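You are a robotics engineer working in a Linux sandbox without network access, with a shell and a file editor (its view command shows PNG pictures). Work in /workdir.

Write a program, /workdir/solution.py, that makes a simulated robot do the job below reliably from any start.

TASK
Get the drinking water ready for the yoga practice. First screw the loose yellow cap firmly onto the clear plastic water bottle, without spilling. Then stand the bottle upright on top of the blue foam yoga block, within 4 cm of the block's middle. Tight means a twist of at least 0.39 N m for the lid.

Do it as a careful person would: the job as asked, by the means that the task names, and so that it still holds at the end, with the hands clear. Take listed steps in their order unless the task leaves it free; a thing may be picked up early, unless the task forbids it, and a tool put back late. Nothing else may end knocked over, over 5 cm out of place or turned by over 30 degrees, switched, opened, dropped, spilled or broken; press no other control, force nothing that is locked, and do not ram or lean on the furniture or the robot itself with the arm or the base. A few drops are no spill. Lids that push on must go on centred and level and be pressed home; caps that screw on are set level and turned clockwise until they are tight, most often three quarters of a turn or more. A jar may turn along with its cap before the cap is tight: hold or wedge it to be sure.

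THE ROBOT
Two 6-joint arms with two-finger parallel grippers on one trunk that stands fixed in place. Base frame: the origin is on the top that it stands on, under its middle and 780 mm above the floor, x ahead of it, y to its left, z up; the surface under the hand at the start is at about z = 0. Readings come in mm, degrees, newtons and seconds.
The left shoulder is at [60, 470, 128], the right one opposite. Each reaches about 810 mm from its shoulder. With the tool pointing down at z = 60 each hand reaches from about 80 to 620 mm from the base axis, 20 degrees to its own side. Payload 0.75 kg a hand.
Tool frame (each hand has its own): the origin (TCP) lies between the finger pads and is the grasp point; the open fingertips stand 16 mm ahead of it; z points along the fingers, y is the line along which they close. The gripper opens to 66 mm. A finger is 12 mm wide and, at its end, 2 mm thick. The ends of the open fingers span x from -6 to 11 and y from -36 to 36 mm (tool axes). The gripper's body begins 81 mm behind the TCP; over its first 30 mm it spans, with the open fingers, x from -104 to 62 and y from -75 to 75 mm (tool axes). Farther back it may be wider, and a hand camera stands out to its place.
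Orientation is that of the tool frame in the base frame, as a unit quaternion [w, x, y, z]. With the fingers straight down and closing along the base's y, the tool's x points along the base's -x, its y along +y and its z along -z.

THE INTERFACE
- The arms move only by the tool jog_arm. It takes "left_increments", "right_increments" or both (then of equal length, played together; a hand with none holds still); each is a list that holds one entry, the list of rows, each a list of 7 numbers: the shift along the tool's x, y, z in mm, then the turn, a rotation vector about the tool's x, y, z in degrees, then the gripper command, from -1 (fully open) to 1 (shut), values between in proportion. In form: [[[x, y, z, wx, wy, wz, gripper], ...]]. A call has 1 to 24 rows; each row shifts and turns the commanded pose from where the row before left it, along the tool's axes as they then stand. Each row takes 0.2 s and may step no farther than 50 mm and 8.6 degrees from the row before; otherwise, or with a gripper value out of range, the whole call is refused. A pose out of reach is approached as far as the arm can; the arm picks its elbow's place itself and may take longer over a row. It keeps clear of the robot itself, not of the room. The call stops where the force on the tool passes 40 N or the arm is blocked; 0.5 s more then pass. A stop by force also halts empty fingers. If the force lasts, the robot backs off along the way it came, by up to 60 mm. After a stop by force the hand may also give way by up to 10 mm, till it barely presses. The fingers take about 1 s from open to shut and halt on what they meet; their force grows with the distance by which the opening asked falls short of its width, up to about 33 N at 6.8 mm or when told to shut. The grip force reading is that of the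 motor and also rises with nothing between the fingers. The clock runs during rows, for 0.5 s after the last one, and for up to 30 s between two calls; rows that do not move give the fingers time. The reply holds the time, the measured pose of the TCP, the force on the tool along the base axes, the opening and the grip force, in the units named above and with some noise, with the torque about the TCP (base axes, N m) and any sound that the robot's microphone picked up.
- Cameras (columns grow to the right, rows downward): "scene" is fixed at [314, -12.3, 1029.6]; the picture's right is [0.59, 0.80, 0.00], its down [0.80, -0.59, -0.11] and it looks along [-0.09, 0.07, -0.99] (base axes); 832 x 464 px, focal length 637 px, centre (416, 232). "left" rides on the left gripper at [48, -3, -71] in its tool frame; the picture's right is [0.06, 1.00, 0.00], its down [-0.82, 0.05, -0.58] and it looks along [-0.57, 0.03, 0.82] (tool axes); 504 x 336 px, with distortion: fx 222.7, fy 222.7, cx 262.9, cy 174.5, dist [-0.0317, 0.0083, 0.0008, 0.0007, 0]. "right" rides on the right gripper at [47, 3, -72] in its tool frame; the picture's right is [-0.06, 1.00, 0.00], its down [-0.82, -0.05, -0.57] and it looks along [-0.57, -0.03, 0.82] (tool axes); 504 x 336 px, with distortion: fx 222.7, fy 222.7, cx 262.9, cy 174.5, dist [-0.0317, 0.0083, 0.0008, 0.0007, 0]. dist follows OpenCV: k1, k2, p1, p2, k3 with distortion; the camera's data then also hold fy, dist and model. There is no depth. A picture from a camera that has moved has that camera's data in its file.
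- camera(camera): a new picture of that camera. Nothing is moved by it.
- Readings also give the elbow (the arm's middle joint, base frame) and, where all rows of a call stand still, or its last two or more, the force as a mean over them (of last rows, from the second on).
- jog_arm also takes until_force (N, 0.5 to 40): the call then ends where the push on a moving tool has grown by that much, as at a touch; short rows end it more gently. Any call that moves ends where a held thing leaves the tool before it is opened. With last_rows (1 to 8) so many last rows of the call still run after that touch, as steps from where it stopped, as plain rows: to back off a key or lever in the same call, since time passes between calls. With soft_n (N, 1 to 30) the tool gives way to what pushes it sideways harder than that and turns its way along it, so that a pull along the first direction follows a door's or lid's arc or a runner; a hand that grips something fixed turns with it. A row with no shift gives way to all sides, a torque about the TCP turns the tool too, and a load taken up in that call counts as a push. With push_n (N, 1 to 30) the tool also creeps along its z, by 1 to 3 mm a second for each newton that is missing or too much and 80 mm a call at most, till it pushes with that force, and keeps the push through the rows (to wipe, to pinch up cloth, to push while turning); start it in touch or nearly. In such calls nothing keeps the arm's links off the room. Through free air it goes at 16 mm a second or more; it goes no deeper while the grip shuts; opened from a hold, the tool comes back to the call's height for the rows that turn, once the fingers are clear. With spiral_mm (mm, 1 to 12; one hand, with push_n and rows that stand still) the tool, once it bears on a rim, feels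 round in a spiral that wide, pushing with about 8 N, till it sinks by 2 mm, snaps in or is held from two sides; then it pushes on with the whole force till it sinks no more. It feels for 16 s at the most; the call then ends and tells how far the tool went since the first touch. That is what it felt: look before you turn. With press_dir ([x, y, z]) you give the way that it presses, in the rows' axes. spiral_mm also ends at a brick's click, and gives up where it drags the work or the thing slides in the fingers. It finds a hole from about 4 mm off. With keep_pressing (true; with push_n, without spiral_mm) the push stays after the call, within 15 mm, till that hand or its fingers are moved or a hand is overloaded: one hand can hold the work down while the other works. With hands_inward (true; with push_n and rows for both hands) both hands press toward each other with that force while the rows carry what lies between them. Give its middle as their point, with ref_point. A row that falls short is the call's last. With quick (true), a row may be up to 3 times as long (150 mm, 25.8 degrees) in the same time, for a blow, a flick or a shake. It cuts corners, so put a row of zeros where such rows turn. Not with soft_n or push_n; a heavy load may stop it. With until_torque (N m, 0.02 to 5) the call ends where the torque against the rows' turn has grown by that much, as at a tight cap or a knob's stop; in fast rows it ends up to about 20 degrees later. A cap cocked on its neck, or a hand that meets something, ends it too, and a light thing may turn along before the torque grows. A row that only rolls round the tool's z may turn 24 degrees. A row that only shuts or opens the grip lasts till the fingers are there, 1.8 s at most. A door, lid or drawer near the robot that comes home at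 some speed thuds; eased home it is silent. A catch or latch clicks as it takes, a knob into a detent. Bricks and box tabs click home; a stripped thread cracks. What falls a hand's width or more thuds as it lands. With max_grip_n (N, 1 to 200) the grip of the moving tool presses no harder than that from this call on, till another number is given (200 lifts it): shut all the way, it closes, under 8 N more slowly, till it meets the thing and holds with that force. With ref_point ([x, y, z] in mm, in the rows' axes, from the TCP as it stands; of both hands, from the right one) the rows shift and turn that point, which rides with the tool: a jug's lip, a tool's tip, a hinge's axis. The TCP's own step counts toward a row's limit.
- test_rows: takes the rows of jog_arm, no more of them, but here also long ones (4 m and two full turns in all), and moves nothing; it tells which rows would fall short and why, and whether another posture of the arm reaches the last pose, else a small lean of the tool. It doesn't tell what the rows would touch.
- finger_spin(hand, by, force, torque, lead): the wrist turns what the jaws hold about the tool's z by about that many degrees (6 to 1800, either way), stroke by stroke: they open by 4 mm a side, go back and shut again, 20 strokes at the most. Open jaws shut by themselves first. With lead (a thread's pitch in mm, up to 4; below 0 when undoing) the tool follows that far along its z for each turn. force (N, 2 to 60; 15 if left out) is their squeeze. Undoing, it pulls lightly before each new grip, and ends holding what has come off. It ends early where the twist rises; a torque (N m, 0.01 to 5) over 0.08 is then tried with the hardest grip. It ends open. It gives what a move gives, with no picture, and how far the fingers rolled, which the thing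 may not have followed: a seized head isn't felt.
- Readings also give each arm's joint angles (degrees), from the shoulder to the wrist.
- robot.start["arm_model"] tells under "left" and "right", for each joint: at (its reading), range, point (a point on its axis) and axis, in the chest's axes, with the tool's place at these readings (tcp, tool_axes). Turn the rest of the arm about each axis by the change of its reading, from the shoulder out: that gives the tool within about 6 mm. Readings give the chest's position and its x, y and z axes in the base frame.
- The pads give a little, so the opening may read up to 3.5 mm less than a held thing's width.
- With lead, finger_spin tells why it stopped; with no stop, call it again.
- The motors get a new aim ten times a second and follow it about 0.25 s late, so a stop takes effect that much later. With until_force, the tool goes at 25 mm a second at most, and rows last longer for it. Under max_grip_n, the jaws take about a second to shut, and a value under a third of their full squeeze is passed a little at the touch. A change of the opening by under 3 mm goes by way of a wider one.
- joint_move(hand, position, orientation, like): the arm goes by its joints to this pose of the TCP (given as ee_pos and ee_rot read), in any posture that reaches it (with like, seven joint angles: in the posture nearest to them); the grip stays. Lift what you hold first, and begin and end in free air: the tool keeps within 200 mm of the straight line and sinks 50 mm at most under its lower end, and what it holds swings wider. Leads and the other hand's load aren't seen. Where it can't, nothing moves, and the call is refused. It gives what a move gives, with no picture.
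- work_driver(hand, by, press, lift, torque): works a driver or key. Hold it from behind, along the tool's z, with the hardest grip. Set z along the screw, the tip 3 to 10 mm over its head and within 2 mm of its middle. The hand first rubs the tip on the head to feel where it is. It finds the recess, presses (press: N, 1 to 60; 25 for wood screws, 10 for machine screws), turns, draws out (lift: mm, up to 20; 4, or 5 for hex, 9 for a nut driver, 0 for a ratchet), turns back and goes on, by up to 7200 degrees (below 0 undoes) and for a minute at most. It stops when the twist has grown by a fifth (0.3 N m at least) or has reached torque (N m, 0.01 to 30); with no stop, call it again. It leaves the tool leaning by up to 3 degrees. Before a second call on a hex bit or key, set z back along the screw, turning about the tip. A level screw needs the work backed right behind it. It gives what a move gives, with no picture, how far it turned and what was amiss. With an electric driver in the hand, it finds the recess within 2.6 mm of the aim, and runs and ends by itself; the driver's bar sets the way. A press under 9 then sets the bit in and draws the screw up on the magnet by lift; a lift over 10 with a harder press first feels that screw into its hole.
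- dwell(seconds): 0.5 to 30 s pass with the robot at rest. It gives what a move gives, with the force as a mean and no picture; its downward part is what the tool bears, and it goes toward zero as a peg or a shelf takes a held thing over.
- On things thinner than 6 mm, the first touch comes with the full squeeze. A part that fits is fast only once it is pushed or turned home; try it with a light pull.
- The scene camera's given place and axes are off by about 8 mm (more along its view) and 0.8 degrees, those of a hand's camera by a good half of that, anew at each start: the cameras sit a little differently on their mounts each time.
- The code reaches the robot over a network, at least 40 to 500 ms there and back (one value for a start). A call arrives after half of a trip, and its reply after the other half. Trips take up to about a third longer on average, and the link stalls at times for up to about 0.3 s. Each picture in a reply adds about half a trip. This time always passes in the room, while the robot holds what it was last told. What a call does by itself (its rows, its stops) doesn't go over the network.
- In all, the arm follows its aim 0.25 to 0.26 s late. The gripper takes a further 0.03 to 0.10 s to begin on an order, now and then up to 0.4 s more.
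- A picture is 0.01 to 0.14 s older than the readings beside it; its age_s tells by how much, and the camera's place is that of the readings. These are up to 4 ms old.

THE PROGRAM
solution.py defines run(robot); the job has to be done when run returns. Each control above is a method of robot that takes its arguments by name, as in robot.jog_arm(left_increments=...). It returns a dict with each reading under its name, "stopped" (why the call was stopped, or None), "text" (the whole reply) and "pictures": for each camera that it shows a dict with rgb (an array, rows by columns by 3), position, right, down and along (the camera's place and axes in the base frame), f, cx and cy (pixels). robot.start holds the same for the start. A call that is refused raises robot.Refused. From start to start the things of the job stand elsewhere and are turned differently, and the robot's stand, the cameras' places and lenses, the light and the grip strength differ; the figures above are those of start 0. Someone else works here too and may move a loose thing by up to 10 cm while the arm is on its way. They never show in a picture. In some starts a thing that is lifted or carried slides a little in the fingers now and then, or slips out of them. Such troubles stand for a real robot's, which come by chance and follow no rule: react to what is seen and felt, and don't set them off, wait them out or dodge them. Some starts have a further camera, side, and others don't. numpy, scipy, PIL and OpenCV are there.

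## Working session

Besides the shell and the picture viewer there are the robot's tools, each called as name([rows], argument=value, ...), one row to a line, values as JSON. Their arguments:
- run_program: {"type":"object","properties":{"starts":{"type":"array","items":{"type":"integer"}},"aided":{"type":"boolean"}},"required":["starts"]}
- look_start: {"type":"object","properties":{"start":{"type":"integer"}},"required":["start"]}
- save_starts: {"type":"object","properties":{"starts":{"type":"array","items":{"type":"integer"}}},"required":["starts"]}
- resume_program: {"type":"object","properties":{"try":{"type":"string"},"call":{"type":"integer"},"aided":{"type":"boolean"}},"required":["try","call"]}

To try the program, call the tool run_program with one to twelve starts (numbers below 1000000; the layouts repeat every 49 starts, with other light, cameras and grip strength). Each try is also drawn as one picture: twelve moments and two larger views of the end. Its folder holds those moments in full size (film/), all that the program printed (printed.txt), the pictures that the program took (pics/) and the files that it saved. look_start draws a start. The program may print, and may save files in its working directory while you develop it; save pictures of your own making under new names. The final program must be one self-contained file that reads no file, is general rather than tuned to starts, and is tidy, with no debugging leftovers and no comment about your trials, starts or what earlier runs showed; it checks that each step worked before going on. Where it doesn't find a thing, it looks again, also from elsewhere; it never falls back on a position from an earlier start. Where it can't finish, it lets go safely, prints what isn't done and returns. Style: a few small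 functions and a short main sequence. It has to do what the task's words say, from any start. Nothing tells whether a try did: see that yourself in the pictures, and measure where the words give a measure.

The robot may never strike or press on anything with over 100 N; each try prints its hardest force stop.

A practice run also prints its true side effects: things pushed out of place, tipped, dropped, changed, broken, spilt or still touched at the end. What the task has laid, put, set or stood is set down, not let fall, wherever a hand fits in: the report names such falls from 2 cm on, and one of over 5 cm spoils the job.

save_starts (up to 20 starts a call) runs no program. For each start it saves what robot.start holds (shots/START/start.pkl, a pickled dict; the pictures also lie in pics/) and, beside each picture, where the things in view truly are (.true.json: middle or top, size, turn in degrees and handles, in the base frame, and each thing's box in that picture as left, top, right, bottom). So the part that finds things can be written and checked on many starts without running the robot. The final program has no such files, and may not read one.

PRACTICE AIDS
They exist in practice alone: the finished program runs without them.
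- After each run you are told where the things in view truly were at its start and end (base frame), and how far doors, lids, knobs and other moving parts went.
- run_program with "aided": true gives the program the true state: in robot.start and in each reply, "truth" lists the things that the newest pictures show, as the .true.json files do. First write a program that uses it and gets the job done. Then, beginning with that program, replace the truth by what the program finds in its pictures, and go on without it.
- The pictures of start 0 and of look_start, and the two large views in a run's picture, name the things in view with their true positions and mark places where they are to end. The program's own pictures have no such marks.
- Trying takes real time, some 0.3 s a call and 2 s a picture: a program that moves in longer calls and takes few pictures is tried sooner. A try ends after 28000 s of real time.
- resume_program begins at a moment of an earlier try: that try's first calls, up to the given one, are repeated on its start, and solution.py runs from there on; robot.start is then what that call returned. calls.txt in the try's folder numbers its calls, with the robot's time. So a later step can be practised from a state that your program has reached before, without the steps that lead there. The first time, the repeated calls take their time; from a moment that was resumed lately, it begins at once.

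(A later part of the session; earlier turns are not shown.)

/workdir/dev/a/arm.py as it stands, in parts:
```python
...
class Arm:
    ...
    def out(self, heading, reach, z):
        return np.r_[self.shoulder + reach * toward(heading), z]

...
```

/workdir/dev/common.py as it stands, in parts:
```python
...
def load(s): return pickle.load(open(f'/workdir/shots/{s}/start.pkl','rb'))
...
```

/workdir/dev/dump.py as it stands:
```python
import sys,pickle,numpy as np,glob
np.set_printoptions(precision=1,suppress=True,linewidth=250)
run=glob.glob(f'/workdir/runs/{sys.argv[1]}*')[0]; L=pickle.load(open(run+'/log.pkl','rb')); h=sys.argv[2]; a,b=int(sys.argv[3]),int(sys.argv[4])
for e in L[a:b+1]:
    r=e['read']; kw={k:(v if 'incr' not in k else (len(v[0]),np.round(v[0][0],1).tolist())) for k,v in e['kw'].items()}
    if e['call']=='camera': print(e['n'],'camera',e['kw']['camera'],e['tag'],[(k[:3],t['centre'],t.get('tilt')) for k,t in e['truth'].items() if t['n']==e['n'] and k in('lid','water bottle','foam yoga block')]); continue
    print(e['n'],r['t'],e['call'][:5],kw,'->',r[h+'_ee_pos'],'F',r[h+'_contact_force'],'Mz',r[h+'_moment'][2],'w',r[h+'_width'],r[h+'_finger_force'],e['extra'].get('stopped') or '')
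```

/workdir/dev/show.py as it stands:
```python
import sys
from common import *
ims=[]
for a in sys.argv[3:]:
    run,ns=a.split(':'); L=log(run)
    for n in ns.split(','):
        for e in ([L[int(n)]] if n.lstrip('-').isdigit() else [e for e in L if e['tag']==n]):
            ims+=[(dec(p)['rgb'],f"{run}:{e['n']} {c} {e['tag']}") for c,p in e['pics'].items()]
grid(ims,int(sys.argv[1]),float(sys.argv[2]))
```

```bash
cd /workdir/runs; cat 019_start2/notes.txt | cut -c1-200
```

```text
3 survey bottle 0.87 [303.1 -81.8  75. ] | B [307 -80 107] 0/121 C [ 230 -150    7] 0/-90
4 survey cap 1.00 [ 227.3 -150.8    6.5] | B [307 -80 107] 0/121 C [ 230 -150    7] 0/-90
5 survey block 0.83 [242.7 264.7] | B [307 -80 107] 0/121 C [ 230 -150    7] 0/-90
8 ring 0.94 [327.  -62.1 197. ] lean -6.30 rel [  0.6  24.3 150.7] | B [307 -80 107] 0/121 C [ 230 -150    7] 0/-90
10 ring 0.86 [327.5 -61.9 198. ] lean -0.00 rel [ -5.2   1.6 147.3] | B [307 -80 107] 0/121 C [ 230 -150    7] 0/-90
12 ring 0.90 [325.4 -66.6 200.1] lean -2.70 rel [-6.  -4.5 73.7] | B [307 -80 107] 0/121 C [ 230 -150    7] 0/-90
15 ring 0.96 [323.1 -66.8 199.1] lean -3.00 rel [-1.7 -2.7 33.1] | B [307 -80 107] 0/121 C [ 230 -150    7] 0/-90
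23 ring 1.00 [320.7 -67.1 197.2] lean 1.20 rel [-2.3 -2.9 -1.5] | B [307 -80 107] 0/121 C [ 230 -150    7] 0/-90
23 spot [ 368.1 -156.8] | B [307 -80 107] 0/121 C [ 230 -150    7] 0/-90
28 height 2.50 0.85 [319.6 -67.5 195.3] 25.40 | B [306 -80 107] 0/120 C [ 230 -150    7] 0/-90
30 height 2.50 0.84 [319.8 -66.3 195.6] 25.50 | B [307 -79 107] 0/121 C [ 230 -150    7] 0/-90
32 height 2.00 0.80 [317.5 -66.3 205.3] 25.40 | B [306 -80 116] 2/120 C [ 230 -150    7] 0/-90
34 height 1.00 0.84 [328.5 -75.2 231.8] 25.40 | B [319 -94 143] 5/121 C [ 230 -150    7] 0/-90
36 height 1.50 0.75 [341.8 -90.9 227.5] 25.40 | B [ 332 -105  138] 2/122 C [ 230 -150    7] 0/-90
38 height 2.00 0.81 [ 355.3 -106.3  222.1] 25.40 | B [ 345 -121  133] 2/122 C [ 230 -150    7] 0/-90
40 height 2.50 0.79 [ 367.9 -122.2  216.1] 25.40 | B [ 358 -137  127] 2/123 C [ 230 -150    7] 0/-90
42 height 2.50 0.82 [ 380.9 -136.6  210.5] 25.00 | B [ 371 -151  121] 2/123 C [ 230 -150    7] 0/-90
44 height 2.00 0.82 [ 386.1 -141.8  209.7] 25.00 | B [ 376 -156  121] 2/123 C [ 230 -150    7] 0/-90
   ! 45 jog_arm stopped in row 9 (left hand): the force on the tool changed by as much as was asked; the commanded pose now lies on the row's line, as far along as the tool got
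45 down [ 387.2 -143.8  196.7] | B [ 377 -159  107] 3/123 C [ 230 -150    7] 0/-90
50 ring 0.92 [ 394.9 -145.2  198.2] lean -1.50 rel [-2.4  5.3 40.8] | B [ 382 -162  107] 0/123 C [ 230 -150    7] 0/-90
54 ring 0.96 [ 394.9 -145.3  198. ] lean -0.90 rel [-3.3 -0.4 34.6] | B [ 382 -162  107] 0/123 C [ 230 -150    7] 0/-90
58 ring 1.00 [ 394.1 -148.2  197.8] lean -1.20 rel [-2.8 -3.1  1.9] | B [ 382 -162  107] 0/123 C [ 230 -150    7] 0/-90
62 ring 1.00 [ 394.5 -147.8  195.4] lean 1.50 rel [-21.5   1.1  -1.1] | B [ 382 -162  107] 0/123 C [ 230 -150    7] 0/-90
70 ring 0.96 [ 393.6 -145.7  191. ] lean 12.00 rel [-35.6   1.2  -1.9] | B [ 382 -162  107] 0/123 C [ 230 -150    7] 0/-90
78 ring 0.95 [ 393.8 -145.6  190.4] lean 13.20 rel [-40.2  -0.5  -0.5] | B [ 382 -162  107] 0/123 C [ 230 -150    7] 0/-90
80 steady [ 394.2 -146.2  150.4] 55.70 | B [ 382 -162  107] 0/124 C [ 230 -150    7] 0/-90
85 cap 0.94 [ 233.9 -148.2    6.5] | B [ 382 -162  107] 0/124 C [ 230 -150    7] 0/-90
91 cap 0.79 [ 230.4 -148.     6.5] | B [ 382 -162  107] 0/124 C [ 230 -150    7] 0/-90
91 lean [1.5 0.7 0. ] | B [ 382 -162  107] 0/124 C [ 230 -150    7] 0/-90
95 cap 0.80 [ 229.  -147.4    6.5] | B [ 382 -162  107] 0/124 C [ 230 -150    7] 0/-90
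97 cap 0.76 [ 229.2 -147.2    6.5] | B [ 382 -162  107] 0/124 C [ 230 -150    7] 0/-90
98 touch [ 229.1 -146.3   16.2] | B [ 382 -162  107] 0/124 C [ 230 -150    7] 0/-90
99 capgrip [ 229.1 -148.7   15.7] 30.20 | B [ 382 -162  107] 0/124 C [ 230 -152    7] 0/-90
106 top 0.77 [ 379.4 -158.6  196. ] | B [ 382 -162  107] 0/124 C [ 330 -161  266] 1/-74
114 top 0.95 [ 380.9 -160.2  196. ] | B [ 382 -162  107] 0/124 C [ 350 -163  244] 0/-74
120 top 0.95 [ 380.9 -160.4  196. ] | B [ 382 -162  107] 0/124 C [ 357 -165  236] 0/-74
127 above [ 381.2 -160.1  235. ] | B [ 382 -162  107] 0/124 C [ 381 -161  226] 0/-74
129 above [ 381.2 -160.1  235. ] | B [ 382 -162  107] 0/124 C [ 381 -161  226] 0/-74
   ! 130 jog_arm stopped in row 5 (right hand): it sank and bears again, or is held from two sides; the commanded pose is now the measured one
132 seated [ 381.3 -160.8  222.3] | B [ 382 -162  107] 0/124 C [ 382 -162  213] 0/-74
134 turn 143.50 [ 382.  -161.2  220.5] 0.04 0.01 29.70 55.20 | B [ 382 -162  107] 0/124 C [ 382 -163  212] 1/142
   ! 135 jog_arm stopped in row 20 (right hand): the torque grew by the amount asked; the commanded pose is now the measured one
136 turn 255.50 [ 381.4 -161.6  218.4] -0.48 0.38 30.00 55.50 | B [ 381 -162  107] 0/125 C [ 381 -163  210] 0/31
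138 turn 255.30 [ 381.1 -161.7  218.4] 0.33 -0.19 30.00 55.50 | B [ 381 -162  107] 0/125 C [ 381 -163  210] 0/30
140 turn 257.20 [ 380.9 -161.7  218.4] 0.63 -0.47 30.00 55.50 | B [ 381 -162  107] 0/125 C [ 381 -163  210] 0/29
142 turn 259.90 [ 380.6 -161.5  218.4] 0.56 -0.44 30.00 55.10 | B [ 381 -162  107] 0/125 C [ 381 -163  210] 0/27
144 turn 262.60 [ 380.4 -161.4  218.3] 0.74 -0.61 30.00 55.10 | B [ 381 -162  107] 0/125 C [ 381 -163  210] 0/25
154 free | B [ 380 -162  107] 0/129 C [ 380 -162  210] 0/29
156 way 1.00 [ 375.  -161.3  211. ] 0.60 [241.3 263.3] | B [ 380 -162  107] 0/129 C [ 380 -162  210] 0/29 K [249 262  38] 0/104
158 height 10.00 0.94 [ 394.2 -145.3  198.9] 25.30 | B [ 382 -161  107] 1/129 C [ 383 -161  210] 1/29
165 height 8.00 0.82 [260.1 278.7 299.1] 25.00 | B [251 272 198] 4/106 C [252 265 302] 4/7
166 way 1.00 [246.7 260.6 312. ] 0.44 [242.4 262.8] | B [251 272 198] 4/106 C [252 265 302] 4/7 K [249 262  38] 0/104
166 over [260.1 278.7 299.1] [-4.3  2.2] | B [251 272 198] 4/106 C [252 265 302] 4/7 K [249 262  38] 0/104
   ! 167 jog_arm stopped in row 9 (left hand): the force on the tool changed by as much as was asked; the commanded pose now lies on the row's line, as far along as the tool got
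167 down [262.  278.4 283.8] | B [251 271 184] 4/107 C [253 264 287] 4/7
172 way 1.00 [242.7 279.3 287. ] 0.40 [242.4 262.8] | B [249 279 183] 0/106 C [249 279 286] 0/7 K [249 262  38] 0/104
172 end [ -0.3 -16.5] | B [249 279 183] 0/106 C [249 279 286] 0/7 K [249 262  38] 0/104
```

```bash
cd /workdir/runs; tail -n +9 019_start0/notes.txt | cut -c1-200; echo; tail -n 32 019_start3/notes.txt | cut -c1-220
```

```text
25 height 1.00 0.76 [315.5 -12.4 200.2] 25.10 | B [304 -24 107] 0/123 C [ 280 -150    7] 0/-90
27 height 2.00 0.72 [313.4 -11.8 200.5] 24.30 | B [302 -23 107] 1/122 C [ 280 -150    7] 0/-90
29 height 1.50 0.70 [313.7 -10.5 208.6] 24.20 | B [304 -23 115] 1/122 C [ 280 -150    7] 0/-90
31 height 1.50 0.73 [313.5 -10.7 213.7] 24.20 | B [304 -24 120] 2/122 C [ 280 -150    7] 0/-90
33 height 1.50 0.73 [298.3 -15.3 218.5] 24.20 | B [289 -29 125] 3/121 C [ 280 -150    7] 0/-90
35 height 1.00 0.76 [276.8 -19.8 222.3] 24.20 | B [267 -34 128] 3/119 C [ 280 -150    7] 0/-90
37 height 1.50 0.73 [256.9 -23.8 221.1] 24.20 | B [246 -36 127] 2/117 C [ 280 -150    7] 0/-90
39 height 1.00 0.72 [237.9 -26.  216. ] 24.20 | B [227 -37 121] 2/114 C [ 280 -150    7] 0/-90
41 height 1.00 0.72 [218.2 -28.  214.9] 24.20 | B [207 -40 120] 2/112 C [ 280 -150    7] 0/-90
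43 height 2.00 0.94 [196.4 -32.9 215.4] 22.20 | B [185 -42 118] 4/104 C [ 280 -150    7] 0/-90
   ! 44 jog_arm stopped in row 8 (left hand): the force on the tool changed by as much as was asked; the commanded pose now lies on the row's line, as far along as the tool got
44 down [195.  -30.1 218.5] | B [185 -43 121] 6/104 C [ 280 -150    7] 0/-90
48 ring 0.92 [203.2 -44.4 203.5] lean 2.70 rel [-5.2  4.7 51.4] | B [189 -54 107] 0/104 C [ 280 -150    7] 0/-90
51 ring 0.93 [202.9 -46.2 204.5] lean -1.80 rel [-2.8 -0.4 35.7] | B [189 -54 107] 0/104 C [ 280 -150    7] 0/-90
56 ring 1.00 [201.2 -45.1 202. ] lean 1.50 rel [-1.6 -1.2 -2.5] | B [189 -54 107] 0/104 C [ 280 -150    7] 0/-90
59 ring 0.99 [201.7 -45.  200. ] lean 2.70 rel [-21.9   0.8  -0.2] | B [189 -54 107] 0/104 C [ 280 -150    7] 0/-90
67 ring 0.96 [200.5 -42.1 193.9] lean 15.00 rel [-32.9   0.4  -2.9] | B [189 -54 107] 0/104 C [ 280 -150    7] 0/-90
75 ring 0.95 [200.2 -41.7 192.7] lean 16.20 rel [-41.4  -0.5  -0.9] | B [189 -54 107] 0/104 C [ 280 -150    7] 0/-90
77 steady [201.1 -42.9 151.7] 57.90 | B [189 -54 107] 0/104 C [ 280 -150    7] 0/-90
81 cap 0.94 [ 283.5 -146.5    6.5] | B [189 -54 107] 0/104 C [ 280 -150    7] 0/-90
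84 cap 0.89 [ 280.1 -146.     6.5] | B [189 -54 107] 0/104 C [ 280 -150    7] 0/-90
84 lean [1.5 0.7 0. ] | B [189 -54 107] 0/104 C [ 280 -150    7] 0/-90
88 cap 0.65 [ 278.9 -145.8    6.5] | B [189 -54 107] 0/104 C [ 280 -150    7] 0/-90
96 cap 0.68 [ 279.1 -145.4    6.5] | B [189 -54 107] 0/104 C [ 280 -150    7] 0/-90
98 touch [ 283.7 -138.9   31.8] | B [189 -54 107] 0/104 C [ 280 -150    7] 0/-90
99 capgrip [ 283.4 -139.5   30. ] 0.00 | B [189 -54 107] 0/104 C [ 280 -150    7] 0/-90
Traceback (most recent call last):
  File "solution.py", line 577, in run
    try: _run(SPY)
         ~~~~^^^^^
  File "solution.py", line 539, in run
    pick_cap(right, cap, bottle)
    ~~~~~~~~^^^^^^^^^^^^^^^^^^^^
  File "solution.py", line 434, in pick_cap
    raise Failed("the right fingers missed the cap")
<run_path>.Failed: the right fingers missed the cap


190 way 0.91 [272.9 205.7 312. ] 0.37 [269.7 226.6] | B [274 194 210] 1/-88 C [274 192 313] 1/-68 K [270 208  38] 0/-149
191 way 0.95 [272.9 190.8 312. ] 0.31 [268.8 207.6] | B [274 194 210] 1/-88 C [274 192 313] 1/-68 K [270 208  38] 0/-149
192 way 0.66 [246.3 238.5 312. ] 0.41 [242.4 230.8] | B [274 194 210] 1/-88 C [274 193 314] 1/-68 K [270 208  38] 0/-149
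192 over [262.2 197.8 303.3] [-3.9 -7.7] | B [274 194 210] 1/-88 C [274 193 314] 1/-68 K [270 208  38] 0/-149
   ! 193 jog_arm stopped in row 7 (left hand): the force on the tool changed by as much as was asked; the commanded pose now lies on the row's line, as far along as the tool got
193 down [259.8 198.6 295. ] | B [273 194 201] 1/-88 C [271 193 305] 1/-67
199 way 0.81 [212.  193.9 287. ] 0.25 [268.7 226.7] | B [217 176 183] 0/-87 C [217 176 286] 0/-66 K [270 208  38] 0/-149
200 way 1.00 [213.4 172.4 287. ] 0.12 [268.7 206.7] | B [217 176 183] 0/-87 C [217 176 286] 0/-66 K [270 208  38] 0/-149
201 way 0.08 [166.1 153.5 287. ] 0.10 [239.5 281.5] | B [217 176 183] 0/-87 C [217 176 286] 0/-66 K [270 208  38] 0/-149
203 way 0.85 [215.4 191.5 287. ] 0.25 [268.7 226.7] | B [217 176 183] 0/-87 C [217 176 286] 0/-66 K [270 208  38] 0/-149
204 way 1.00 [213.8 172.2 287. ] 0.12 [268.7 206.7] | B [217 176 183] 0/-87 C [217 176 286] 0/-66 K [270 208  38] 0/-149
205 way 0.83 [184.9 195.8 287. ] 0.34 [242. 232.] | B [217 176 183] 0/-87 C [217 176 286] 0/-66 K [270 208  38] 0/-149
207 way 0.86 [215.2 191.5 287. ] 0.25 [268.7 226.7] | B [217 176 183] 0/-87 C [217 176 286] 0/-66 K [270 208  38] 0/-149
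208 way 1.00 [213.4 172.4 287. ] 0.12 [268.7 206.7] | B [217 176 183] 0/-87 C [217 176 286] 0/-66 K [270 208  38] 0/-149
209 way 0 [261.6 197.9 287. ] 0.04 [226. 256.] | B [217 176 183] 0/-87 C [217 176 286] 0/-66 K [270 208  38] 0/-149
211 way 0.86 [215.2 191.5 287. ] 0.25 [268.7 226.7] | B [217 176 183] 0/-87 C [217 176 286] 0/-66 K [270 208  38] 0/-149
212 way 1.00 [213.4 172.4 287. ] 0.13 [268.7 206.7] | B [217 176 183] 0/-87 C [217 176 286] 0/-66 K [270 208  38] 0/-149
213 way 0 [261.6 197.9 287. ] 0.00 [228.3 244.4] | B [217 176 183] 0/-87 C [217 176 286] 0/-66 K [270 208  38] 0/-149
Traceback (most recent call last):
  File "solution.py", line 577, in run
    try: _run(SPY)
         ~~~~^^^^^
  File "solution.py", line 542, in run
    stand_on_block(left, right, ring)
    ~~~~~~~~~~~~~~^^^^^^^^^^^^^^^^^^^
  File "solution.py", line 521, in stand_on_block
    note('end', way_to_block(right, np.r_[place[:2], 211 + BLOCK_Z]))
                ~~~~~~~~~~~~^^^^^^^^^^^^^^^^^^^^^^^^^^^^^^^^^^^^^^^^
  File "solution.py", line 494, in way_to_block
    raise Failed("the bottle and the block were not seen together")
<run_path>.Failed: the bottle and the block were not seen together
```

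View /workdir/runs/019_start2/film.png

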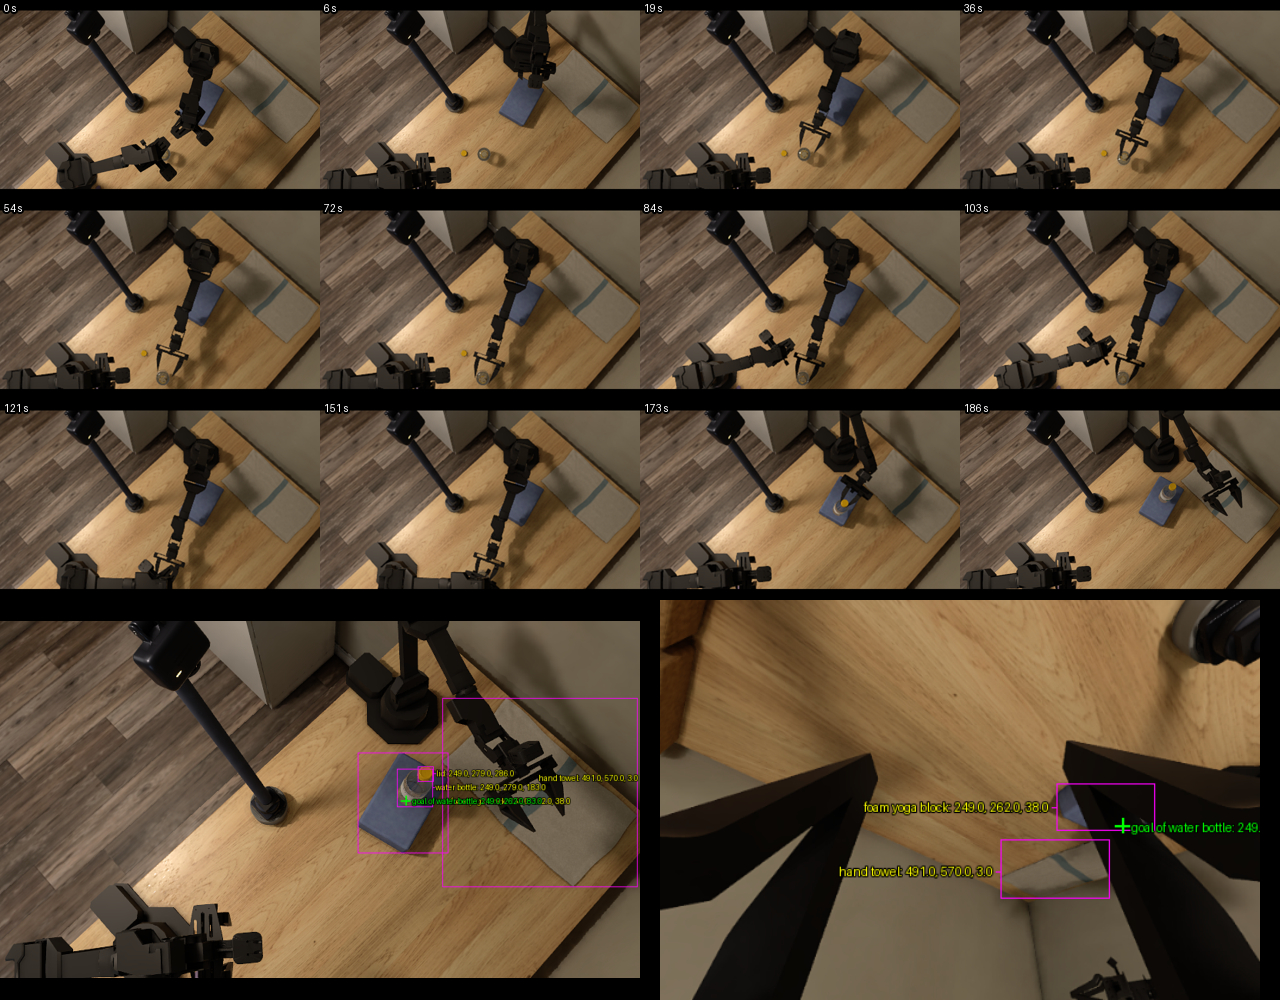

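```bash
cd /workdir/dev; python3 dump.py 019_start0 right 82 99 | cut -c1-230; python3 dump.py 019_start0 left 42 46 | cut -c1-230;  python3 dump.py 019_start3 left 191 198 | cut -c1-230
```

```text
82 88.1 jog_a {'right_increments': (4, [3.9, 1.2, 29.5, -0.1, 0.0, -0.0, -1.0])} -> [287.1, -145.7, 60.4] F [2.2, 1.7, 5.4] Mz 0.12 w 66.2 0.0 
83 89.1 jog_a {'right_increments': (1, [1.7, -3.4, 8.9, 0.9, -0.5, -0.0, -1.0])} -> [283.6, -146.0, 50.3] F [1.0, 1.1, 6.3] Mz -0.03 w 66.2 0.0 
84 camera right cap [('wat', [189.0, -54.0, 107.0], 0), ('foa', [409.0, 196.0, 38.0], 0), ('lid', [280.0, -150.0, 7.0], 0)]
85 90.8 jog_a {'right_increments': (2, [0.0, 0.0, 0.0, 0.0, 0.0, 0.0, -0.5])} -> [283.1, -146.7, 48.9] F [-0.3, -0.6, 4.3] Mz 0.03 w 50.1 0.0 
86 91.9 jog_a {'right_increments': (2, [1.3, -0.9, 9.2, -0.5, -0.6, -0.1, -0.5])} -> [280.5, -145.6, 32.5] F [1.9, 1.3, 5.9] Mz -0.02 w 50.1 0.1 
87 92.9 jog_a {'right_increments': (1, [0.0, -0.6, 2.0, -0.1, -0.4, -0.3, -0.5])} -> [279.7, -146.0, 29.2] F [-0.1, -2.5, 4.8] Mz -0.06 w 50.1 0.1 
88 camera right cap [('wat', [189.0, -54.0, 107.0], 0), ('foa', [409.0, 196.0, 38.0], 0), ('lid', [280.0, -150.0, 7.0], 0)]
89 94.2 jog_a {'right_increments': (1, [0.7, -0.4, -1.3, -0.3, 0.4, 0.1, -0.5])} -> [279.1, -144.4, 28.4] F [3.5, 3.7, 4.7] Mz -0.01 w 50.1 0.0 
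90 95.1 jog_a {'right_increments': (1, [-0.9, -1.0, -2.1, 0.2, 0.3, -0.0, -0.5])} -> [277.8, -144.5, 27.5] F [2.2, 5.6, 2.0] Mz 0.0 w 50.1 0.0 
91 96.0 jog_a {'right_increments': (1, [-1.7, 0.1, -3.0, -0.0, -0.1, 0.1, -0.5])} -> [278.2, -146.1, 27.1] F [3.9, 7.8, -1.6] Mz 0.04 w 50.1 0.2 
92 97.0 jog_a {'right_increments': (1, [-0.3, 0.8, -3.4, -0.2, 0.0, 0.1, -0.5])} -> [277.1, -148.5, 27.1] F [-0.1, 0.6, -4.4] Mz 0.03 w 50.1 0.0 
93 97.9 jog_a {'right_increments': (1, [0.8, 3.1, -3.4, -1.1, 0.3, 0.2, -0.5])} -> [278.2, -147.6, 27.4] F [4.9, 7.1, -4.5] Mz -0.03 w 50.1 0.0 
94 98.9 jog_a {'right_increments': (1, [0.9, 1.7, -3.1, -0.6, 0.2, -0.4, -0.5])} -> [278.4, -147.0, 28.2] F [4.1, 4.6, -5.6] Mz -0.1 w 50.1 0.0 
95 99.8 jog_a {'right_increments': (1, [0.6, 1.2, -2.3, -0.4, 0.2, -0.1, -0.5])} -> [278.3, -146.4, 30.5] F [0.7, 3.4, -8.6] Mz 0.01 w 50.1 0.0 
96 camera right cap [('wat', [189.0, -54.0, 107.0], 0), ('foa', [409.0, 196.0, 38.0], 0), ('lid', [280.0, -150.0, 7.0], 0)]
97 101.1 jog_a {'right_increments': (1, [0.3, 1.3, 0.0, -0.1, -0.2, 0.5, -0.5])} -> [279.1, -145.4, 31.2] F [2.6, 3.9, -5.7] Mz -0.04 w 50.1 0.1 
98 103.5 jog_a {'right_increments': (8, [0.0, 0.0, 0.0, 0.0, 0.0, 0.0, -0.5]), 'push_n': 4} -> [283.7, -138.9, 31.8] F [0.5, 1.5, 6.7] Mz -0.06 w 50.1 0.2 
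99 105.2 jog_a {'right_increments': (2, [0.0, 0.0, 0.0, 0.0, 0.0, 0.0, 1.0])} -> [283.4, -139.5, 30.0] F [1.6, 2.5, 4.8] Mz -0.03 w 0.0 26.1 
42 45.1 jog_a {'left_increments': (3, [0.6, -6.6, -0.7, 0.7, 0.1, -0.0, 1.0])} -> [196.4, -32.9, 215.4] F [6.2, -15.5, -10.3] Mz -0.07 w 22.2 32.6 
43 camera left height [('wat', [185.0, -42.0, 118.0], 4), ('foa', [409.0, 196.0, 38.0], 0), ('lid', [280.0, -150.0, 7.0], 0)]
44 47.7 jog_a {'left_increments': (17, [2.9, 0.2, -0.0, 0.0, 0.0, 0.0, 1.0]), 'until_force': 8} -> [195.0, -30.1, 218.5] F [-0.5, 0.0, -2.5] Mz 0.05 w 22.4 33.2 stopped in row 8 (left hand): the force on the tool changed by as muc
45 49.5 jog_a {'left_increments': (2, [0.0, 0.0, 0.0, 0.0, 0.0, 0.0, -1.0])} -> [194.8, -30.1, 218.7] F [-0.6, -1.3, 1.0] Mz 0.06 w 66.1 0.2 
46 50.8 jog_a {'left_increments': (3, [6.4, 0.4, -11.9, -0.1, 0.8, -0.0, -1.0])} -> [187.4, 1.0, 191.3] F [3.6, -12.2, -5.7] Mz 0.07 w 66.1 0.1 
191 camera side way [('wat', [274.0, 194.0, 210.0], 1), ('foa', [270.0, 208.0, 38.0], 0), ('lid', [274.0, 192.0, 313.0], 1)]
192 camera right way [('wat', [274.0, 194.0, 210.0], 1), ('foa', [270.0, 208.0, 38.0], 0), ('lid', [274.0, 193.0, 314.0], 1)]
193 253.5 jog_a {'left_increments': (17, [2.9, -0.2, 0.1, 0.0, 0.0, 0.0, 1.0]), 'until_force': 8} -> [259.8, 198.6, 295.0] F [-1.5, 1.8, -4.2] Mz -0.26 w 28.3 32.9 stopped in row 7 (left hand): the force on the tool changed by as 
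194 255.2 jog_a {'left_increments': (2, [0.0, 0.0, 0.0, 0.0, 0.0, 0.0, -1.0])} -> [260.4, 198.5, 296.8] F [-0.1, -2.7, -1.2] Mz 0.27 w 66.0 0.2 
195 camera left  [('wat', [237.0, 182.0, 185.0], 11), ('foa', [270.0, 208.0, 38.0], 0), ('lid', [256.0, 188.0, 287.0], 11)]
196 257.4 jog_a {'left_increments': (4, [-14.5, 1.1, 0.1, 0.1, 0.1, -0.2, -1.0])} -> [261.3, 196.3, 347.8] F [2.5, -1.2, -8.8] Mz -0.26 w 66.0 0.1 
197 260.5 jog_a {'left_increments': (10, [-2.3, 25.9, -9.4, -5.9, 0.2, -0.0, -1.0])} -> [481.0, 361.0, 389.8] F [-9.7, 2.9, -8.0] Mz -0.03 w 66.0 0.0 
198 262.2 jog_a {'right_increments': (4, [4.6, -24.6, -3.0, 1.5, -0.3, 5.4, -1.0])} -> [481.4, 361.0, 390.5] F [-9.5, 3.9, -6.7] Mz 0.0 w 66.0 0.1 
```

```bash
cd /workdir/dev; head -n 75 ../runs/019_start3/notes.txt | cut -c1-170
```

```text
3 survey bottle 0.94 [219.5  19.2  75. ] | B [224  -5 107] 0/-99 C [ 280 -200    7] 0/-90
4 survey cap 1.00 [ 276.  -174.9    6.5] | B [224  -5 107] 0/-99 C [ 280 -200    7] 0/-90
5 survey block 0.62 [268.8 226. ] | B [224  -5 107] 0/-99 C [ 280 -200    7] 0/-90
7 ring 0.89 [220.6 -15.4 210.2] lean -2.40 rel [-15.5  -7.6 179.4] | B [224  -5 107] 0/-99 C [ 280 -200    7] 0/-90
9 ring 0.89 [217.9  -6.5 207.9] lean 6.90 rel [ -0.   -0.2 147.6] | B [224  -5 107] 0/-99 C [ 280 -200    7] 0/-90
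11 ring 0.87 [219.2  -7.1 206.8] lean 0.60 rel [-1.3  1.2 70.9] | B [224  -5 107] 0/-99 C [ 280 -200    7] 0/-90
13 ring 0.96 [217.4  -2.4 203.7] lean 0.60 rel [-0.1  0.7 29.4] | B [224  -5 107] 0/-99 C [ 280 -200    7] 0/-90
15 ring 0.97 [217.7  -2.6 202.2] lean 0.30 rel [-0.7  0.9 -0.2] | B [224  -5 107] 0/-99 C [ 280 -200    7] 0/-90
15 spot [189.5 -50.8] | B [224  -5 107] 0/-99 C [ 280 -200    7] 0/-90
17 height 2.50 0.80 [217.4  -4.2 200.2] 24.90 | B [224  -5 107] 0/-99 C [ 280 -200    7] 0/-90
19 height 2.00 0.82 [217.8  -5.9 200.5] 24.90 | B [224  -6 107] 0/-99 C [ 280 -200    7] 0/-90
21 height 2.50 0.79 [218.1  -6.5 200.6] 24.60 | B [224  -6 107] 1/-99 C [ 280 -200    7] 0/-90
23 height 2.50 0.75 [218.2  -6.2 212.5] 23.90 | B [225  -9 119] 1/-99 C [ 280 -200    7] 0/-90
25 height 2.00 0.75 [210.2 -20.8 234.5] 23.90 | B [218 -28 141] 4/-100 C [ 280 -200    7] 0/-90
27 height 1.50 0.77 [202.5 -37.8 229.1] 23.90 | B [210 -41 135] 2/-102 C [ 280 -200    7] 0/-90
29 height 1.50 0.76 [195.1 -55.  222.3] 23.90 | B [202 -58 128] 1/-103 C [ 280 -200    7] 0/-90
31 height 2.00 0.76 [187.9 -72.1 212.7] 23.90 | B [194 -75 119] 1/-104 C [ 280 -200    7] 0/-90
   ! 32 jog_arm stopped in row 9 (left hand): the force on the tool changed by as much as was asked; the commanded pose now lies on the row's line, as far along as the to
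32 down [188.3 -75.8 201.2] | B [195 -80 107] 2/-104 C [ 280 -200    7] 0/-90
36 ring 0.84 [190.5 -81.9 204.1] lean 2.70 rel [-6.   1.3 41.3] | B [197 -83 107] 0/-104 C [ 280 -200    7] 0/-90
40 ring 1.00 [190.6 -80.6 202.3] lean 0.60 rel [-1.2  0.4 -2.3] | B [197 -83 107] 0/-104 C [ 280 -200    7] 0/-90
43 ring 0.98 [191.1 -80.1 200.5] lean 2.10 rel [-22.    1.5  -0.9] | B [197 -83 107] 0/-104 C [ 280 -200    7] 0/-90
51 ring 0.91 [191.  -79.7 199.3] lean -1.50 rel [-39.4   0.9  -0.6] | B [197 -83 107] 0/-104 C [ 280 -200    7] 0/-90
59 ring 0.90 [190.4 -76.  194.1] lean 12.60 rel [-35.1  -0.4  -2.9] | B [197 -83 107] 0/-104 C [ 280 -200    7] 0/-90
67 ring 0.91 [190.5 -76.6 195.3] lean 12.00 rel [-42.   -0.4   1. ] | B [197 -83 107] 0/-104 C [ 280 -200    7] 0/-90
69 steady [189.2 -76.  153.3] 56.90 | B [197 -83 107] 0/-104 C [ 280 -200    7] 0/-90
74 cap 0.95 [ 267.2 -189.8    6.5] | B [197 -83 107] 0/-104 C [ 280 -200    7] 0/-90
81 cap 0.65 [ 273.2 -194.9    6.5] | B [198 -84 107] 0/-104 C [ 280 -200    7] 0/-90
81 lean [-3.7  0.2  0. ] | B [198 -84 107] 0/-104 C [ 280 -200    7] 0/-90
85 cap 0.71 [ 277.4 -198.4    6.5] | B [198 -84 107] 0/-104 C [ 280 -200    7] 0/-90
93 cap 0.79 [ 277.2 -198.4    6.5] | B [198 -84 107] 0/-104 C [ 280 -200    7] 0/-90
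95 touch [ 280.  -195.7   28.5] | B [198 -84 107] 0/-104 C [ 280 -200    7] 0/-90
96 capgrip [ 279.1 -196.5   26.8] 30.50 | B [198 -84 107] 0/-104 C [ 283 -198    7] 0/-89
104 top 0.93 [194.9 -81.8 196. ] | B [198 -84 107] 0/-104 C [161 -71 254] 1/175
108 top 0.73 [193.5 -82.4 196. ] | B [198 -84 107] 0/-104 C [176 -98 234] 1/176
116 top 0.59 [193.5 -83.  196. ] | B [198 -84 107] 0/-104 C [180 -94 223] 1/176
123 above [193.2 -83.9 238.3] | B [198 -84 107] 0/-104 C [198 -84 217] 2/176
125 above [193.2 -83.9 238.3] | B [198 -84 107] 0/-104 C [198 -84 213] 0/177
   ! 126 jog_arm {'the right tool went since the first touch': [0.7, 0.2, -0.7]}
128 seated [193.9 -83.9 233.9] | B [198 -84 107] 0/-98 C [198 -84 213] 0/178
130 turn 143.30 [192.1 -85.8 231.9] 0.09 -0.09 30.50 55.10 | B [198 -84 107] 0/-98 C [198 -84 211] 0/35
   ! 131 jog_arm stopped in row 20 (right hand): the torque grew by the amount asked; the commanded pose is now the measured one
132 turn 251.60 [191.9 -83.8 230.2] -0.32 0.24 30.40 54.40 | B [198 -84 107] 0/-95 C [198 -84 210] 0/-72
134 turn 251.80 [191.9 -83.9 230.2] 0.35 -0.24 30.40 53.90 | B [198 -84 107] 0/-95 C [198 -84 210] 0/-72
136 turn 253.70 [191.8 -83.7 230.2] 0.60 -0.44 30.40 53.90 | B [198 -84 107] 0/-95 C [198 -84 210] 0/-74
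138 turn 256.50 [191.5 -83.7 230.2] 0.65 -0.48 30.40 53.90 | B [198 -84 107] 0/-96 C [198 -84 210] 0/-76
148 free | B [198 -84 107] 0/-92 C [198 -84 210] 0/-71
150 way 0.92 [193.9 -60.9 211. ] 0.16 [278.4 222.8] | B [198 -84 107] 0/-92 C [198 -84 210] 0/-71 K [270 208  38] 0/-149
151 way 0.97 [195.6 -84.5 211. ] 0.50 [266. 206.] | B [198 -84 107] 0/-92 C [198 -84 210] 0/-71 K [270 208  38] 0/-149
153 height 7.00 0.67 [190.5 -77.2 203.8] 28.40 | B [198 -84 107] 0/-92 C [198 -84 210] 0/-71
160 height 8.00 0.76 [259.1 213.4 306.7] 28.30 | B [271 208 214] 0/-91 C [271 208 318] 0/-71
161 way 0.90 [274.5 218.7 312. ] 0.32 [270.  227.3] | B [271 208 214] 1/-91 C [271 208 318] 1/-71 K [270 208  38] 0/-149
162 way 0.95 [271.6 209.1 312. ] 0.33 [268.8 207.6] | B [272 208 215] 1/-91 C [271 208 318] 1/-71 K [270 208  38] 0/-149
163 way 0 [260.9 213.3 312. ] 0.12 [236.4 275.3] | B [272 208 215] 1/-91 C [271 208 319] 1/-71 K [270 208  38] 0/-149
165 way 0.90 [276.6 218.3 312. ] 0.33 [270.  227.3] | B [272 208 216] 1/-91 C [271 208 320] 1/-71 K [270 208  38] 0/-149
166 way 0.96 [272.4 209.7 312. ] 0.34 [268.8 207.6] | B [272 208 216] 1/-91 C [271 208 320] 1/-71 K [270 208  38] 0/-149
167 way 0.65 [247.2 274.4 312. ] 0.49 [242. 232.] | B [272 208 217] 1/-91 C [271 208 320] 1/-71 K [270 208  38] 0/-149
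167 over [259.6 213.9 309. ] [ -5.2 -42.4] | B [272 208 217] 1/-91 C [271 208 320] 1/-71 K [270 208  38] 0/-149
170 height 7.00 0.76 [255.9 169.6 307.1] 28.30 | B [268 163 213] 1/-85 C [267 164 316] 1/-65
172 way 0.92 [269.6 176.2 312. ] 0.49 [274. 228.] | B [268 163 213] 1/-85 C [267 164 317] 1/-65 K [270 208  38] 0/-149
172 over [256.1 169.5 307.2] [ 4.4 51.8] | B [268 163 213] 1/-85 C [267 164 317] 1/-65 K [270 208  38] 0/-149
175 height 7.50 0.76 [261.  222.5 302.8] 28.30 | B [272 217 209] 0/-92 C [273 217 313] 0/-72
176 way 0.89 [271.5 230.2 312. ] 0.26 [270.7 227.3] | B [272 217 209] 0/-92 C [273 217 313] 0/-72 K [270 208  38] 0/-149
177 way 0.96 [271.3 215.5 312. ] 0.36 [268.8 207.6] | B [272 217 210] 0/-92 C [273 217 313] 0/-72 K [270 208  38] 0/-149
178 way 0 [260.1 222.7 312. ] 0.09 [239.5 281.5] | B [272 217 210] 0/-92 C [273 217 313] 0/-72 K [270 208  38] 0/-149
180 way 0.90 [272.4 229.7 312. ] 0.26 [270.7 227.3] | B [272 218 210] 0/-92 C [272 217 314] 0/-72 K [270 208  38] 0/-149
181 way 0.96 [271.3 215.7 312. ] 0.36 [268.8 207.6] | B [272 218 210] 0/-92 C [272 217 314] 0/-72 K [270 208  38] 0/-149
182 way 0.73 [240.2 254.  312. ] 0.48 [241.6 229.2] | B [272 218 210] 0/-92 C [272 217 314] 0/-72 K [270 208  38] 0/-149
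182 over [260.9 223.1 303. ] [  1.4 -24.8] | B [272 218 210] 0/-92 C [272 217 314] 0/-72 K [270 208  38] 0/-149
184 height 7.00 0.75 [262.7 198.3 302.5] 28.30 | B [275 194 209] 1/-88 C [274 193 313] 1/-68
186 way 0.86 [272.7 205.6 312. ] 0.37 [269.7 226.6] | B [275 194 209] 1/-88 C [274 192 313] 1/-68 K [270 208  38] 0/-149
187 way 0.94 [272.7 190.8 312. ] 0.31 [268.8 207.6] | B [275 194 210] 1/-88 C [274 192 313] 1/-68 K [270 208  38] 0/-149
188 way 0 [261.6 197.9 312. ] 0.09 [236.5 274.5] | B [274 194 210] 1/-88 C [274 192 313] 1/-68 K [270 208  38] 0/-149
190 way 0.91 [272.9 205.7 312. ] 0.37 [269.7 226.6] | B [274 194 210] 1/-88 C [274 192 313] 1/-68 K [270 208  38] 0/-149
191 way 0.95 [272.9 190.8 312. ] 0.31 [268.8 207.6] | B [274 194 210] 1/-88 C [274 192 313] 1/-68 K [270 208  38] 0/-149
```

```bash
cd /workdir/dev; python3 show.py 3 1 019_start0:81,84,96 019_start2:85,91,97 019_start3:74,81,93
```

```text
(no output)
```

View /workdir/dev/m.png

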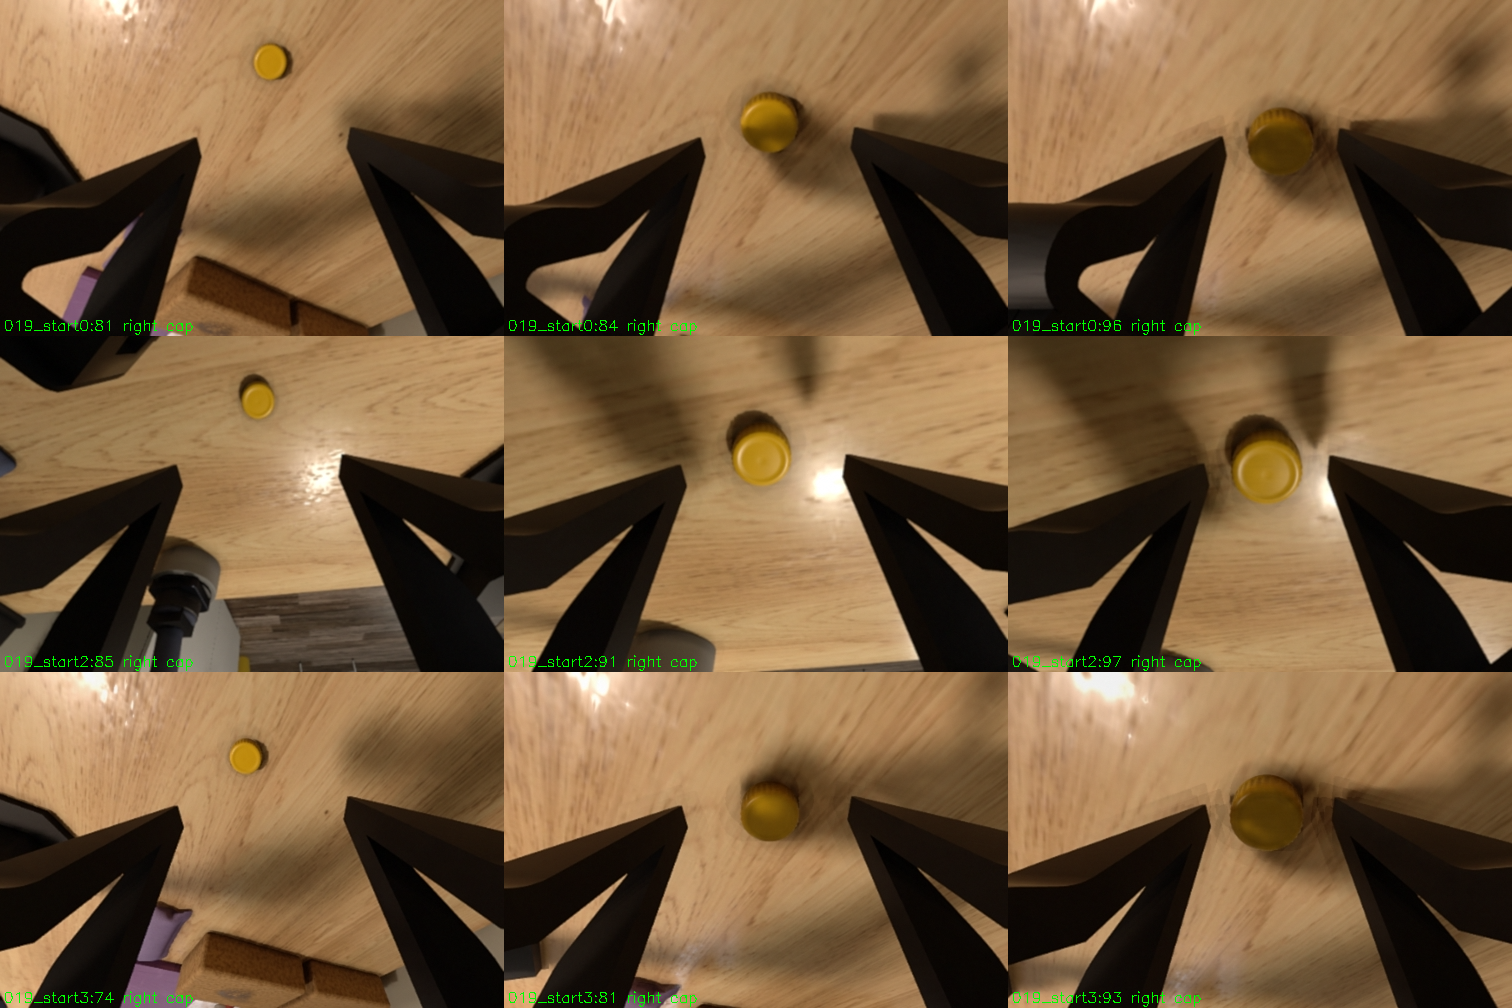

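```bash
cd /workdir/dev; cat > cmd.py <<'E'
import sys,pickle,numpy as np,glob
from scipy.spatial.transform import Rotation as R
np.set_printoptions(precision=1,suppress=True,linewidth=250)
def track(L,h):
    rd=lambda e:(np.array(e['read'][h+'_ee_pos']),R.from_quat(np.roll(e['read'][h+'_ee_rot'],-1)))
    p,r=rd(L[0]); out=[]
    for e in L:
        kw=e['kw']; st=e['extra'].get('stopped') or ''
        if e['call']=='joint_move' and kw['hand']==h: p=np.array(kw['position']); r=R.from_quat(np.roll(kw['orientation'],-1))
        if e['call']=='jog_arm' and h+'_increments' in kw:
            for row in kw[h+'_increments'][0]: p=p+r.apply(row[:3]); r=r*R.from_rotvec(row[3:6],degrees=True)
            if st: p,r=rd(e)
            m,mr=rd(e); out.append((e,p.copy(),r,m,mr))
    return out
if __name__=='__main__':
    run=glob.glob(f'/workdir/runs/{sys.argv[1]}*')[0]; L=pickle.load(open(run+'/log.pkl','rb')); h=sys.argv[2]; a,b=int(sys.argv[3]),int(sys.argv[4])
    for e,p,r,m,mr in track(L,h):
        if a<=e['n']<=b: print(e['n'],'meas',m,'c-m',p-m,(r*mr.inv()).as_rotvec(degrees=True),'F',np.array(e['read'][h+'_contact_force']),'q',np.array(e['read'][h+'_joint angles'])[[0,1,3,4,5,6]],'w',e['read'][h+'_width'],(e['extra'].get('stopped') or '')[:12])
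E
python3 cmd.py 019_start2 left 13 46; echo; python3 cmd.py 019_start3 left 14 33
```

```text
13 meas [312.3 -34.4 198.5] c-m [ 0.3 -2.9  7.3] [-1.  -0.4 -0.2] F [-6.4 11.2  1.5] q [ 63.4  16.3 115.7  -0.3 -42.    3.1] w 66.0 
14 meas [310.9 -35.9 197.4] c-m [-0.7 -2.2  7. ] [-1.  -0.5 -0.1] F [-3.   8.4  3.1] q [ 63.6  16.5 115.6  -0.2 -42.    3.2] w 66.0 
16 meas [322.2 -66.9 194.2] c-m [ 0.1 -2.2  9.5] [-1.1 -0.4 -0.2] F [-7.2 12.3  1.2] q [ 63.9  21.6 107.8  -0.1 -39.3   3.9] w 66.0 
17 meas [322.3 -67.3 194.2] c-m [ 0.8 -1.7 11.3] [-1.3 -0.3  0.1] F [-6.2 11.8  0.6] q [ 63.9  21.7 107.7  -0.3 -39.1   4.1] w 66.0 
18 meas [323.3 -67.  194.1] c-m [ 0.6 -1.5 13.3] [-1.4 -0.8 -0.1] F [-4.   7.3  2.4] q [ 63.9  21.7 107.6   0.3 -39.    4.1] w 66.0 
19 meas [321.6 -68.  194.5] c-m [ 2.  -0.3 14.8] [-1.6 -0.4  0.3] F [-4.   7.2  1. ] q [ 63.9  21.7 107.6  -0.7 -39.1   4.1] w 66.0 
20 meas [323.8 -67.  194.7] c-m [ 1.3 -0.1 16.2] [-1.6 -0.6  0.5] F [-4.2  6.8 -1.7] q [ 63.8  21.7 107.5  -0.2 -39.1   4.2] w 66.0 
21 meas [324.9 -66.9 195. ] c-m [-0.6 -0.  17.2] [-1.5 -1.   0.2] F [ 0.2  1.8 -2. ] q [ 63.8  21.7 107.5   0.3 -39.1   4.1] w 66.0 
22 meas [324.  -67.2 194.9] c-m [-1.5  0.4 18.3] [-1.7 -0.8 -0.2] F [-0.9  1.8 -3.1] q [ 64.   21.7 107.5   0.7 -39.    3.2] w 66.0 
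24 meas [320.5 -68.9 195.1] c-m [-1.4  2.2 20.3] [-1.8 -0.8  0.1] F [ 4.7 -9.8 -2.3] q [ 64.1  21.7 107.5  -0.5 -39.    4.3] w 66.0 
25 meas [321.4 -67.9 194.3] c-m [-2.1  3.  23.2] [-2.  -0.8 -0.1] F [  6.1 -11.9  -5.6] q [ 64.1  21.6 107.6   0.1 -39.    3.6] w 66.0 
26 meas [321.2 -67.1 195.3] c-m [-2.6  3.1 25. ] [-2.4 -0.8 -0.2] F [  6.6 -11.5  -7.2] q [ 64.1  21.4 107.8   0.2 -38.8   3.7] w 66.0 
27 meas [319.6 -67.5 195.3] c-m [-1.   3.5 25. ] [-2.4 -0.9  0.2] F [ 3.9 -9.6  0. ] q [ 64.1  21.3 107.8  -0.5 -38.8   4.3] w 25.4 
29 meas [319.8 -66.3 195.6] c-m [-1.4  2.9 38.7] [-3.6 -1.7 -0. ] F [ 3.  -5.1 -7.9] q [ 64.2  20.6 107.8   0.5 -36.9   3.8] w 25.5 
31 meas [317.5 -66.3 205.3] c-m [ 0.5  3.7 42.7] [-4.4 -1.9  0.2] F [  1.1  -3.9 -13.7] q [ 64.2  19.7 107.8  -0.6 -36.7   4.2] w 25.4 
33 meas [328.5 -75.2 231.8] c-m [ 2.8 -2.  18.5] [-1.9 -0.9  0.2] F [-8.6 14.8 -3. ] q [ 63.8  20.1 103.7  -0.2 -36.4   4.3] w 25.4 
35 meas [341.8 -90.9 227.5] c-m [ 2.2 -1.2 18.6] [-1.9 -0.9  0.2] F [-8.  16.1 -2.6] q [ 63.4  22.7  98.2   0.6 -30.9   3.5] w 25.4 
37 meas [ 355.3 -106.3  222.1] c-m [ 1.4 -0.6 19.4] [-2.  -1.   0.2] F [-9.6 15.7 -2.7] q [ 62.8  26.4  93.1  -0.2 -29.3   4.2] w 25.4 
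39 meas [ 367.9 -122.2  216.1] c-m [ 1.4  0.5 20.9] [-2.1 -1.   0.2] F [-8.9 16.6 -3. ] q [ 62.5  30.3  87.7  -0.3 -27.9   4.2] w 25.4 
41 meas [ 380.9 -136.6  210.5] c-m [ 1.5  0.3 22.4] [-2.  -1.   0.2] F [-11.   18.4  -2.2] q [ 62.1  34.   82.2   0.  -26.2   3.9] w 25.0 
43 meas [ 386.1 -141.8  209.7] c-m [ 1.2 -0.  22.2] [-1.9 -0.9  0.2] F [-10.1  17.2  -3. ] q [ 61.9  35.4  80.   -0.2 -25.4   4. ] w 25.0 
45 meas [ 387.2 -143.8  196.7] c-m [0. 0. 0.] [0. 0. 0.] F [-0.5  2.8 -1.3] q [ 61.9  37.3  79.9   0.  -28.1   3.9] w 25.0 stopped in r
46 meas [ 387.5 -143.8  194.3] c-m [-0.3  0.   2.4] [-0.6 -0.3 -0. ] F [ 0.   1.9 -1.6] q [ 61.9  37.3  79.9   0.  -27.4   3.9] w 65.7 

14 meas [217.   -3.1 201.5] c-m [ 1.1 -3.5  5.8] [-0.9 -0.   0.1] F [-4.5 13.5  1.4] q [ 71.6   6.3 130.2  -0.1 -46.3  -2.1] w 66.0 
16 meas [217.4  -4.2 200.2] c-m [ 0.7 -2.4  7.1] [-1.  -0.2  0.1] F [-1.7  8.8  3. ] q [ 71.6   6.7 130.   -0.1 -46.3  -2. ] w 24.9 
18 meas [217.8  -5.9 200.5] c-m [ 0.2 -0.4 20.8] [-2.2 -0.5  0.1] F [-0.6  0.2 -9.4] q [ 71.6   6.3 129.4   0.  -44.3  -2. ] w 24.9 
20 meas [218.1  -6.5 200.6] c-m [-0.2  0.7 34.4] [-4.1 -1.3  0.1] F [ -0.1  -0.2 -17.6] q [ 71.6   6.  129.1   0.  -42.9  -1.8] w 24.6 
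22 meas [218.2  -6.2 212.5] c-m [-0.6  1.4 36.1] [-4.4 -1.5  0.2] F [  1.5  -1.  -14. ] q [ 71.6   5.1 128.7   0.1 -43.4  -1.8] w 23.9 
24 meas [210.2 -20.8 234.5] c-m [-0.9 -2.2 15.7] [-2.2 -0.8 -0.3] F [-3.2 12.9 -3.9] q [ 73.2   5.1 125.5   0.7 -42.8  -2.6] w 23.9 
26 meas [202.5 -37.8 229.1] c-m [-0.7 -2.6 14.9] [-1.9 -0.5 -0.1] F [-4.2 14.5 -3. ] q [ 74.2   7.1 122.4  -0.5 -39.9  -1.7] w 23.9 
28 meas [195.1 -55.  222.3] c-m [-0.5 -2.8 14.9] [-1.9 -0.5  0. ] F [-3.3 15.6 -2.8] q [ 75.5  10.  119.5  -0.2 -39.4  -1.8] w 23.9 
30 meas [187.9 -72.1 212.7] c-m [-0.3 -2.9 17.2] [-2.2 -0.8 -0.1] F [-2.8 15.3 -1.1] q [ 76.8  13.3 116.6   0.5 -39.5  -2.1] w 23.9 
32 meas [188.3 -75.8 201.2] c-m [0. 0. 0.] [0. 0. 0.] F [-1.3  0.9 -0.8] q [ 76.9  15.8 116.5   0.5 -43.1  -2.2] w 24.3 stopped in r
33 meas [188.4 -76.  200.4] c-m [-0.1  0.2  0.8] [-0.2  0.  -0.2] F [0.4 2.9 0.8] q [ 76.9  15.8 116.5   0.6 -42.9  -2.4] w 66.1 
```

```bash
cd /workdir/dev; python3 show.py 2 0.9 019_start3:150,151,161,162,199,200
```

```text
(no output)
```

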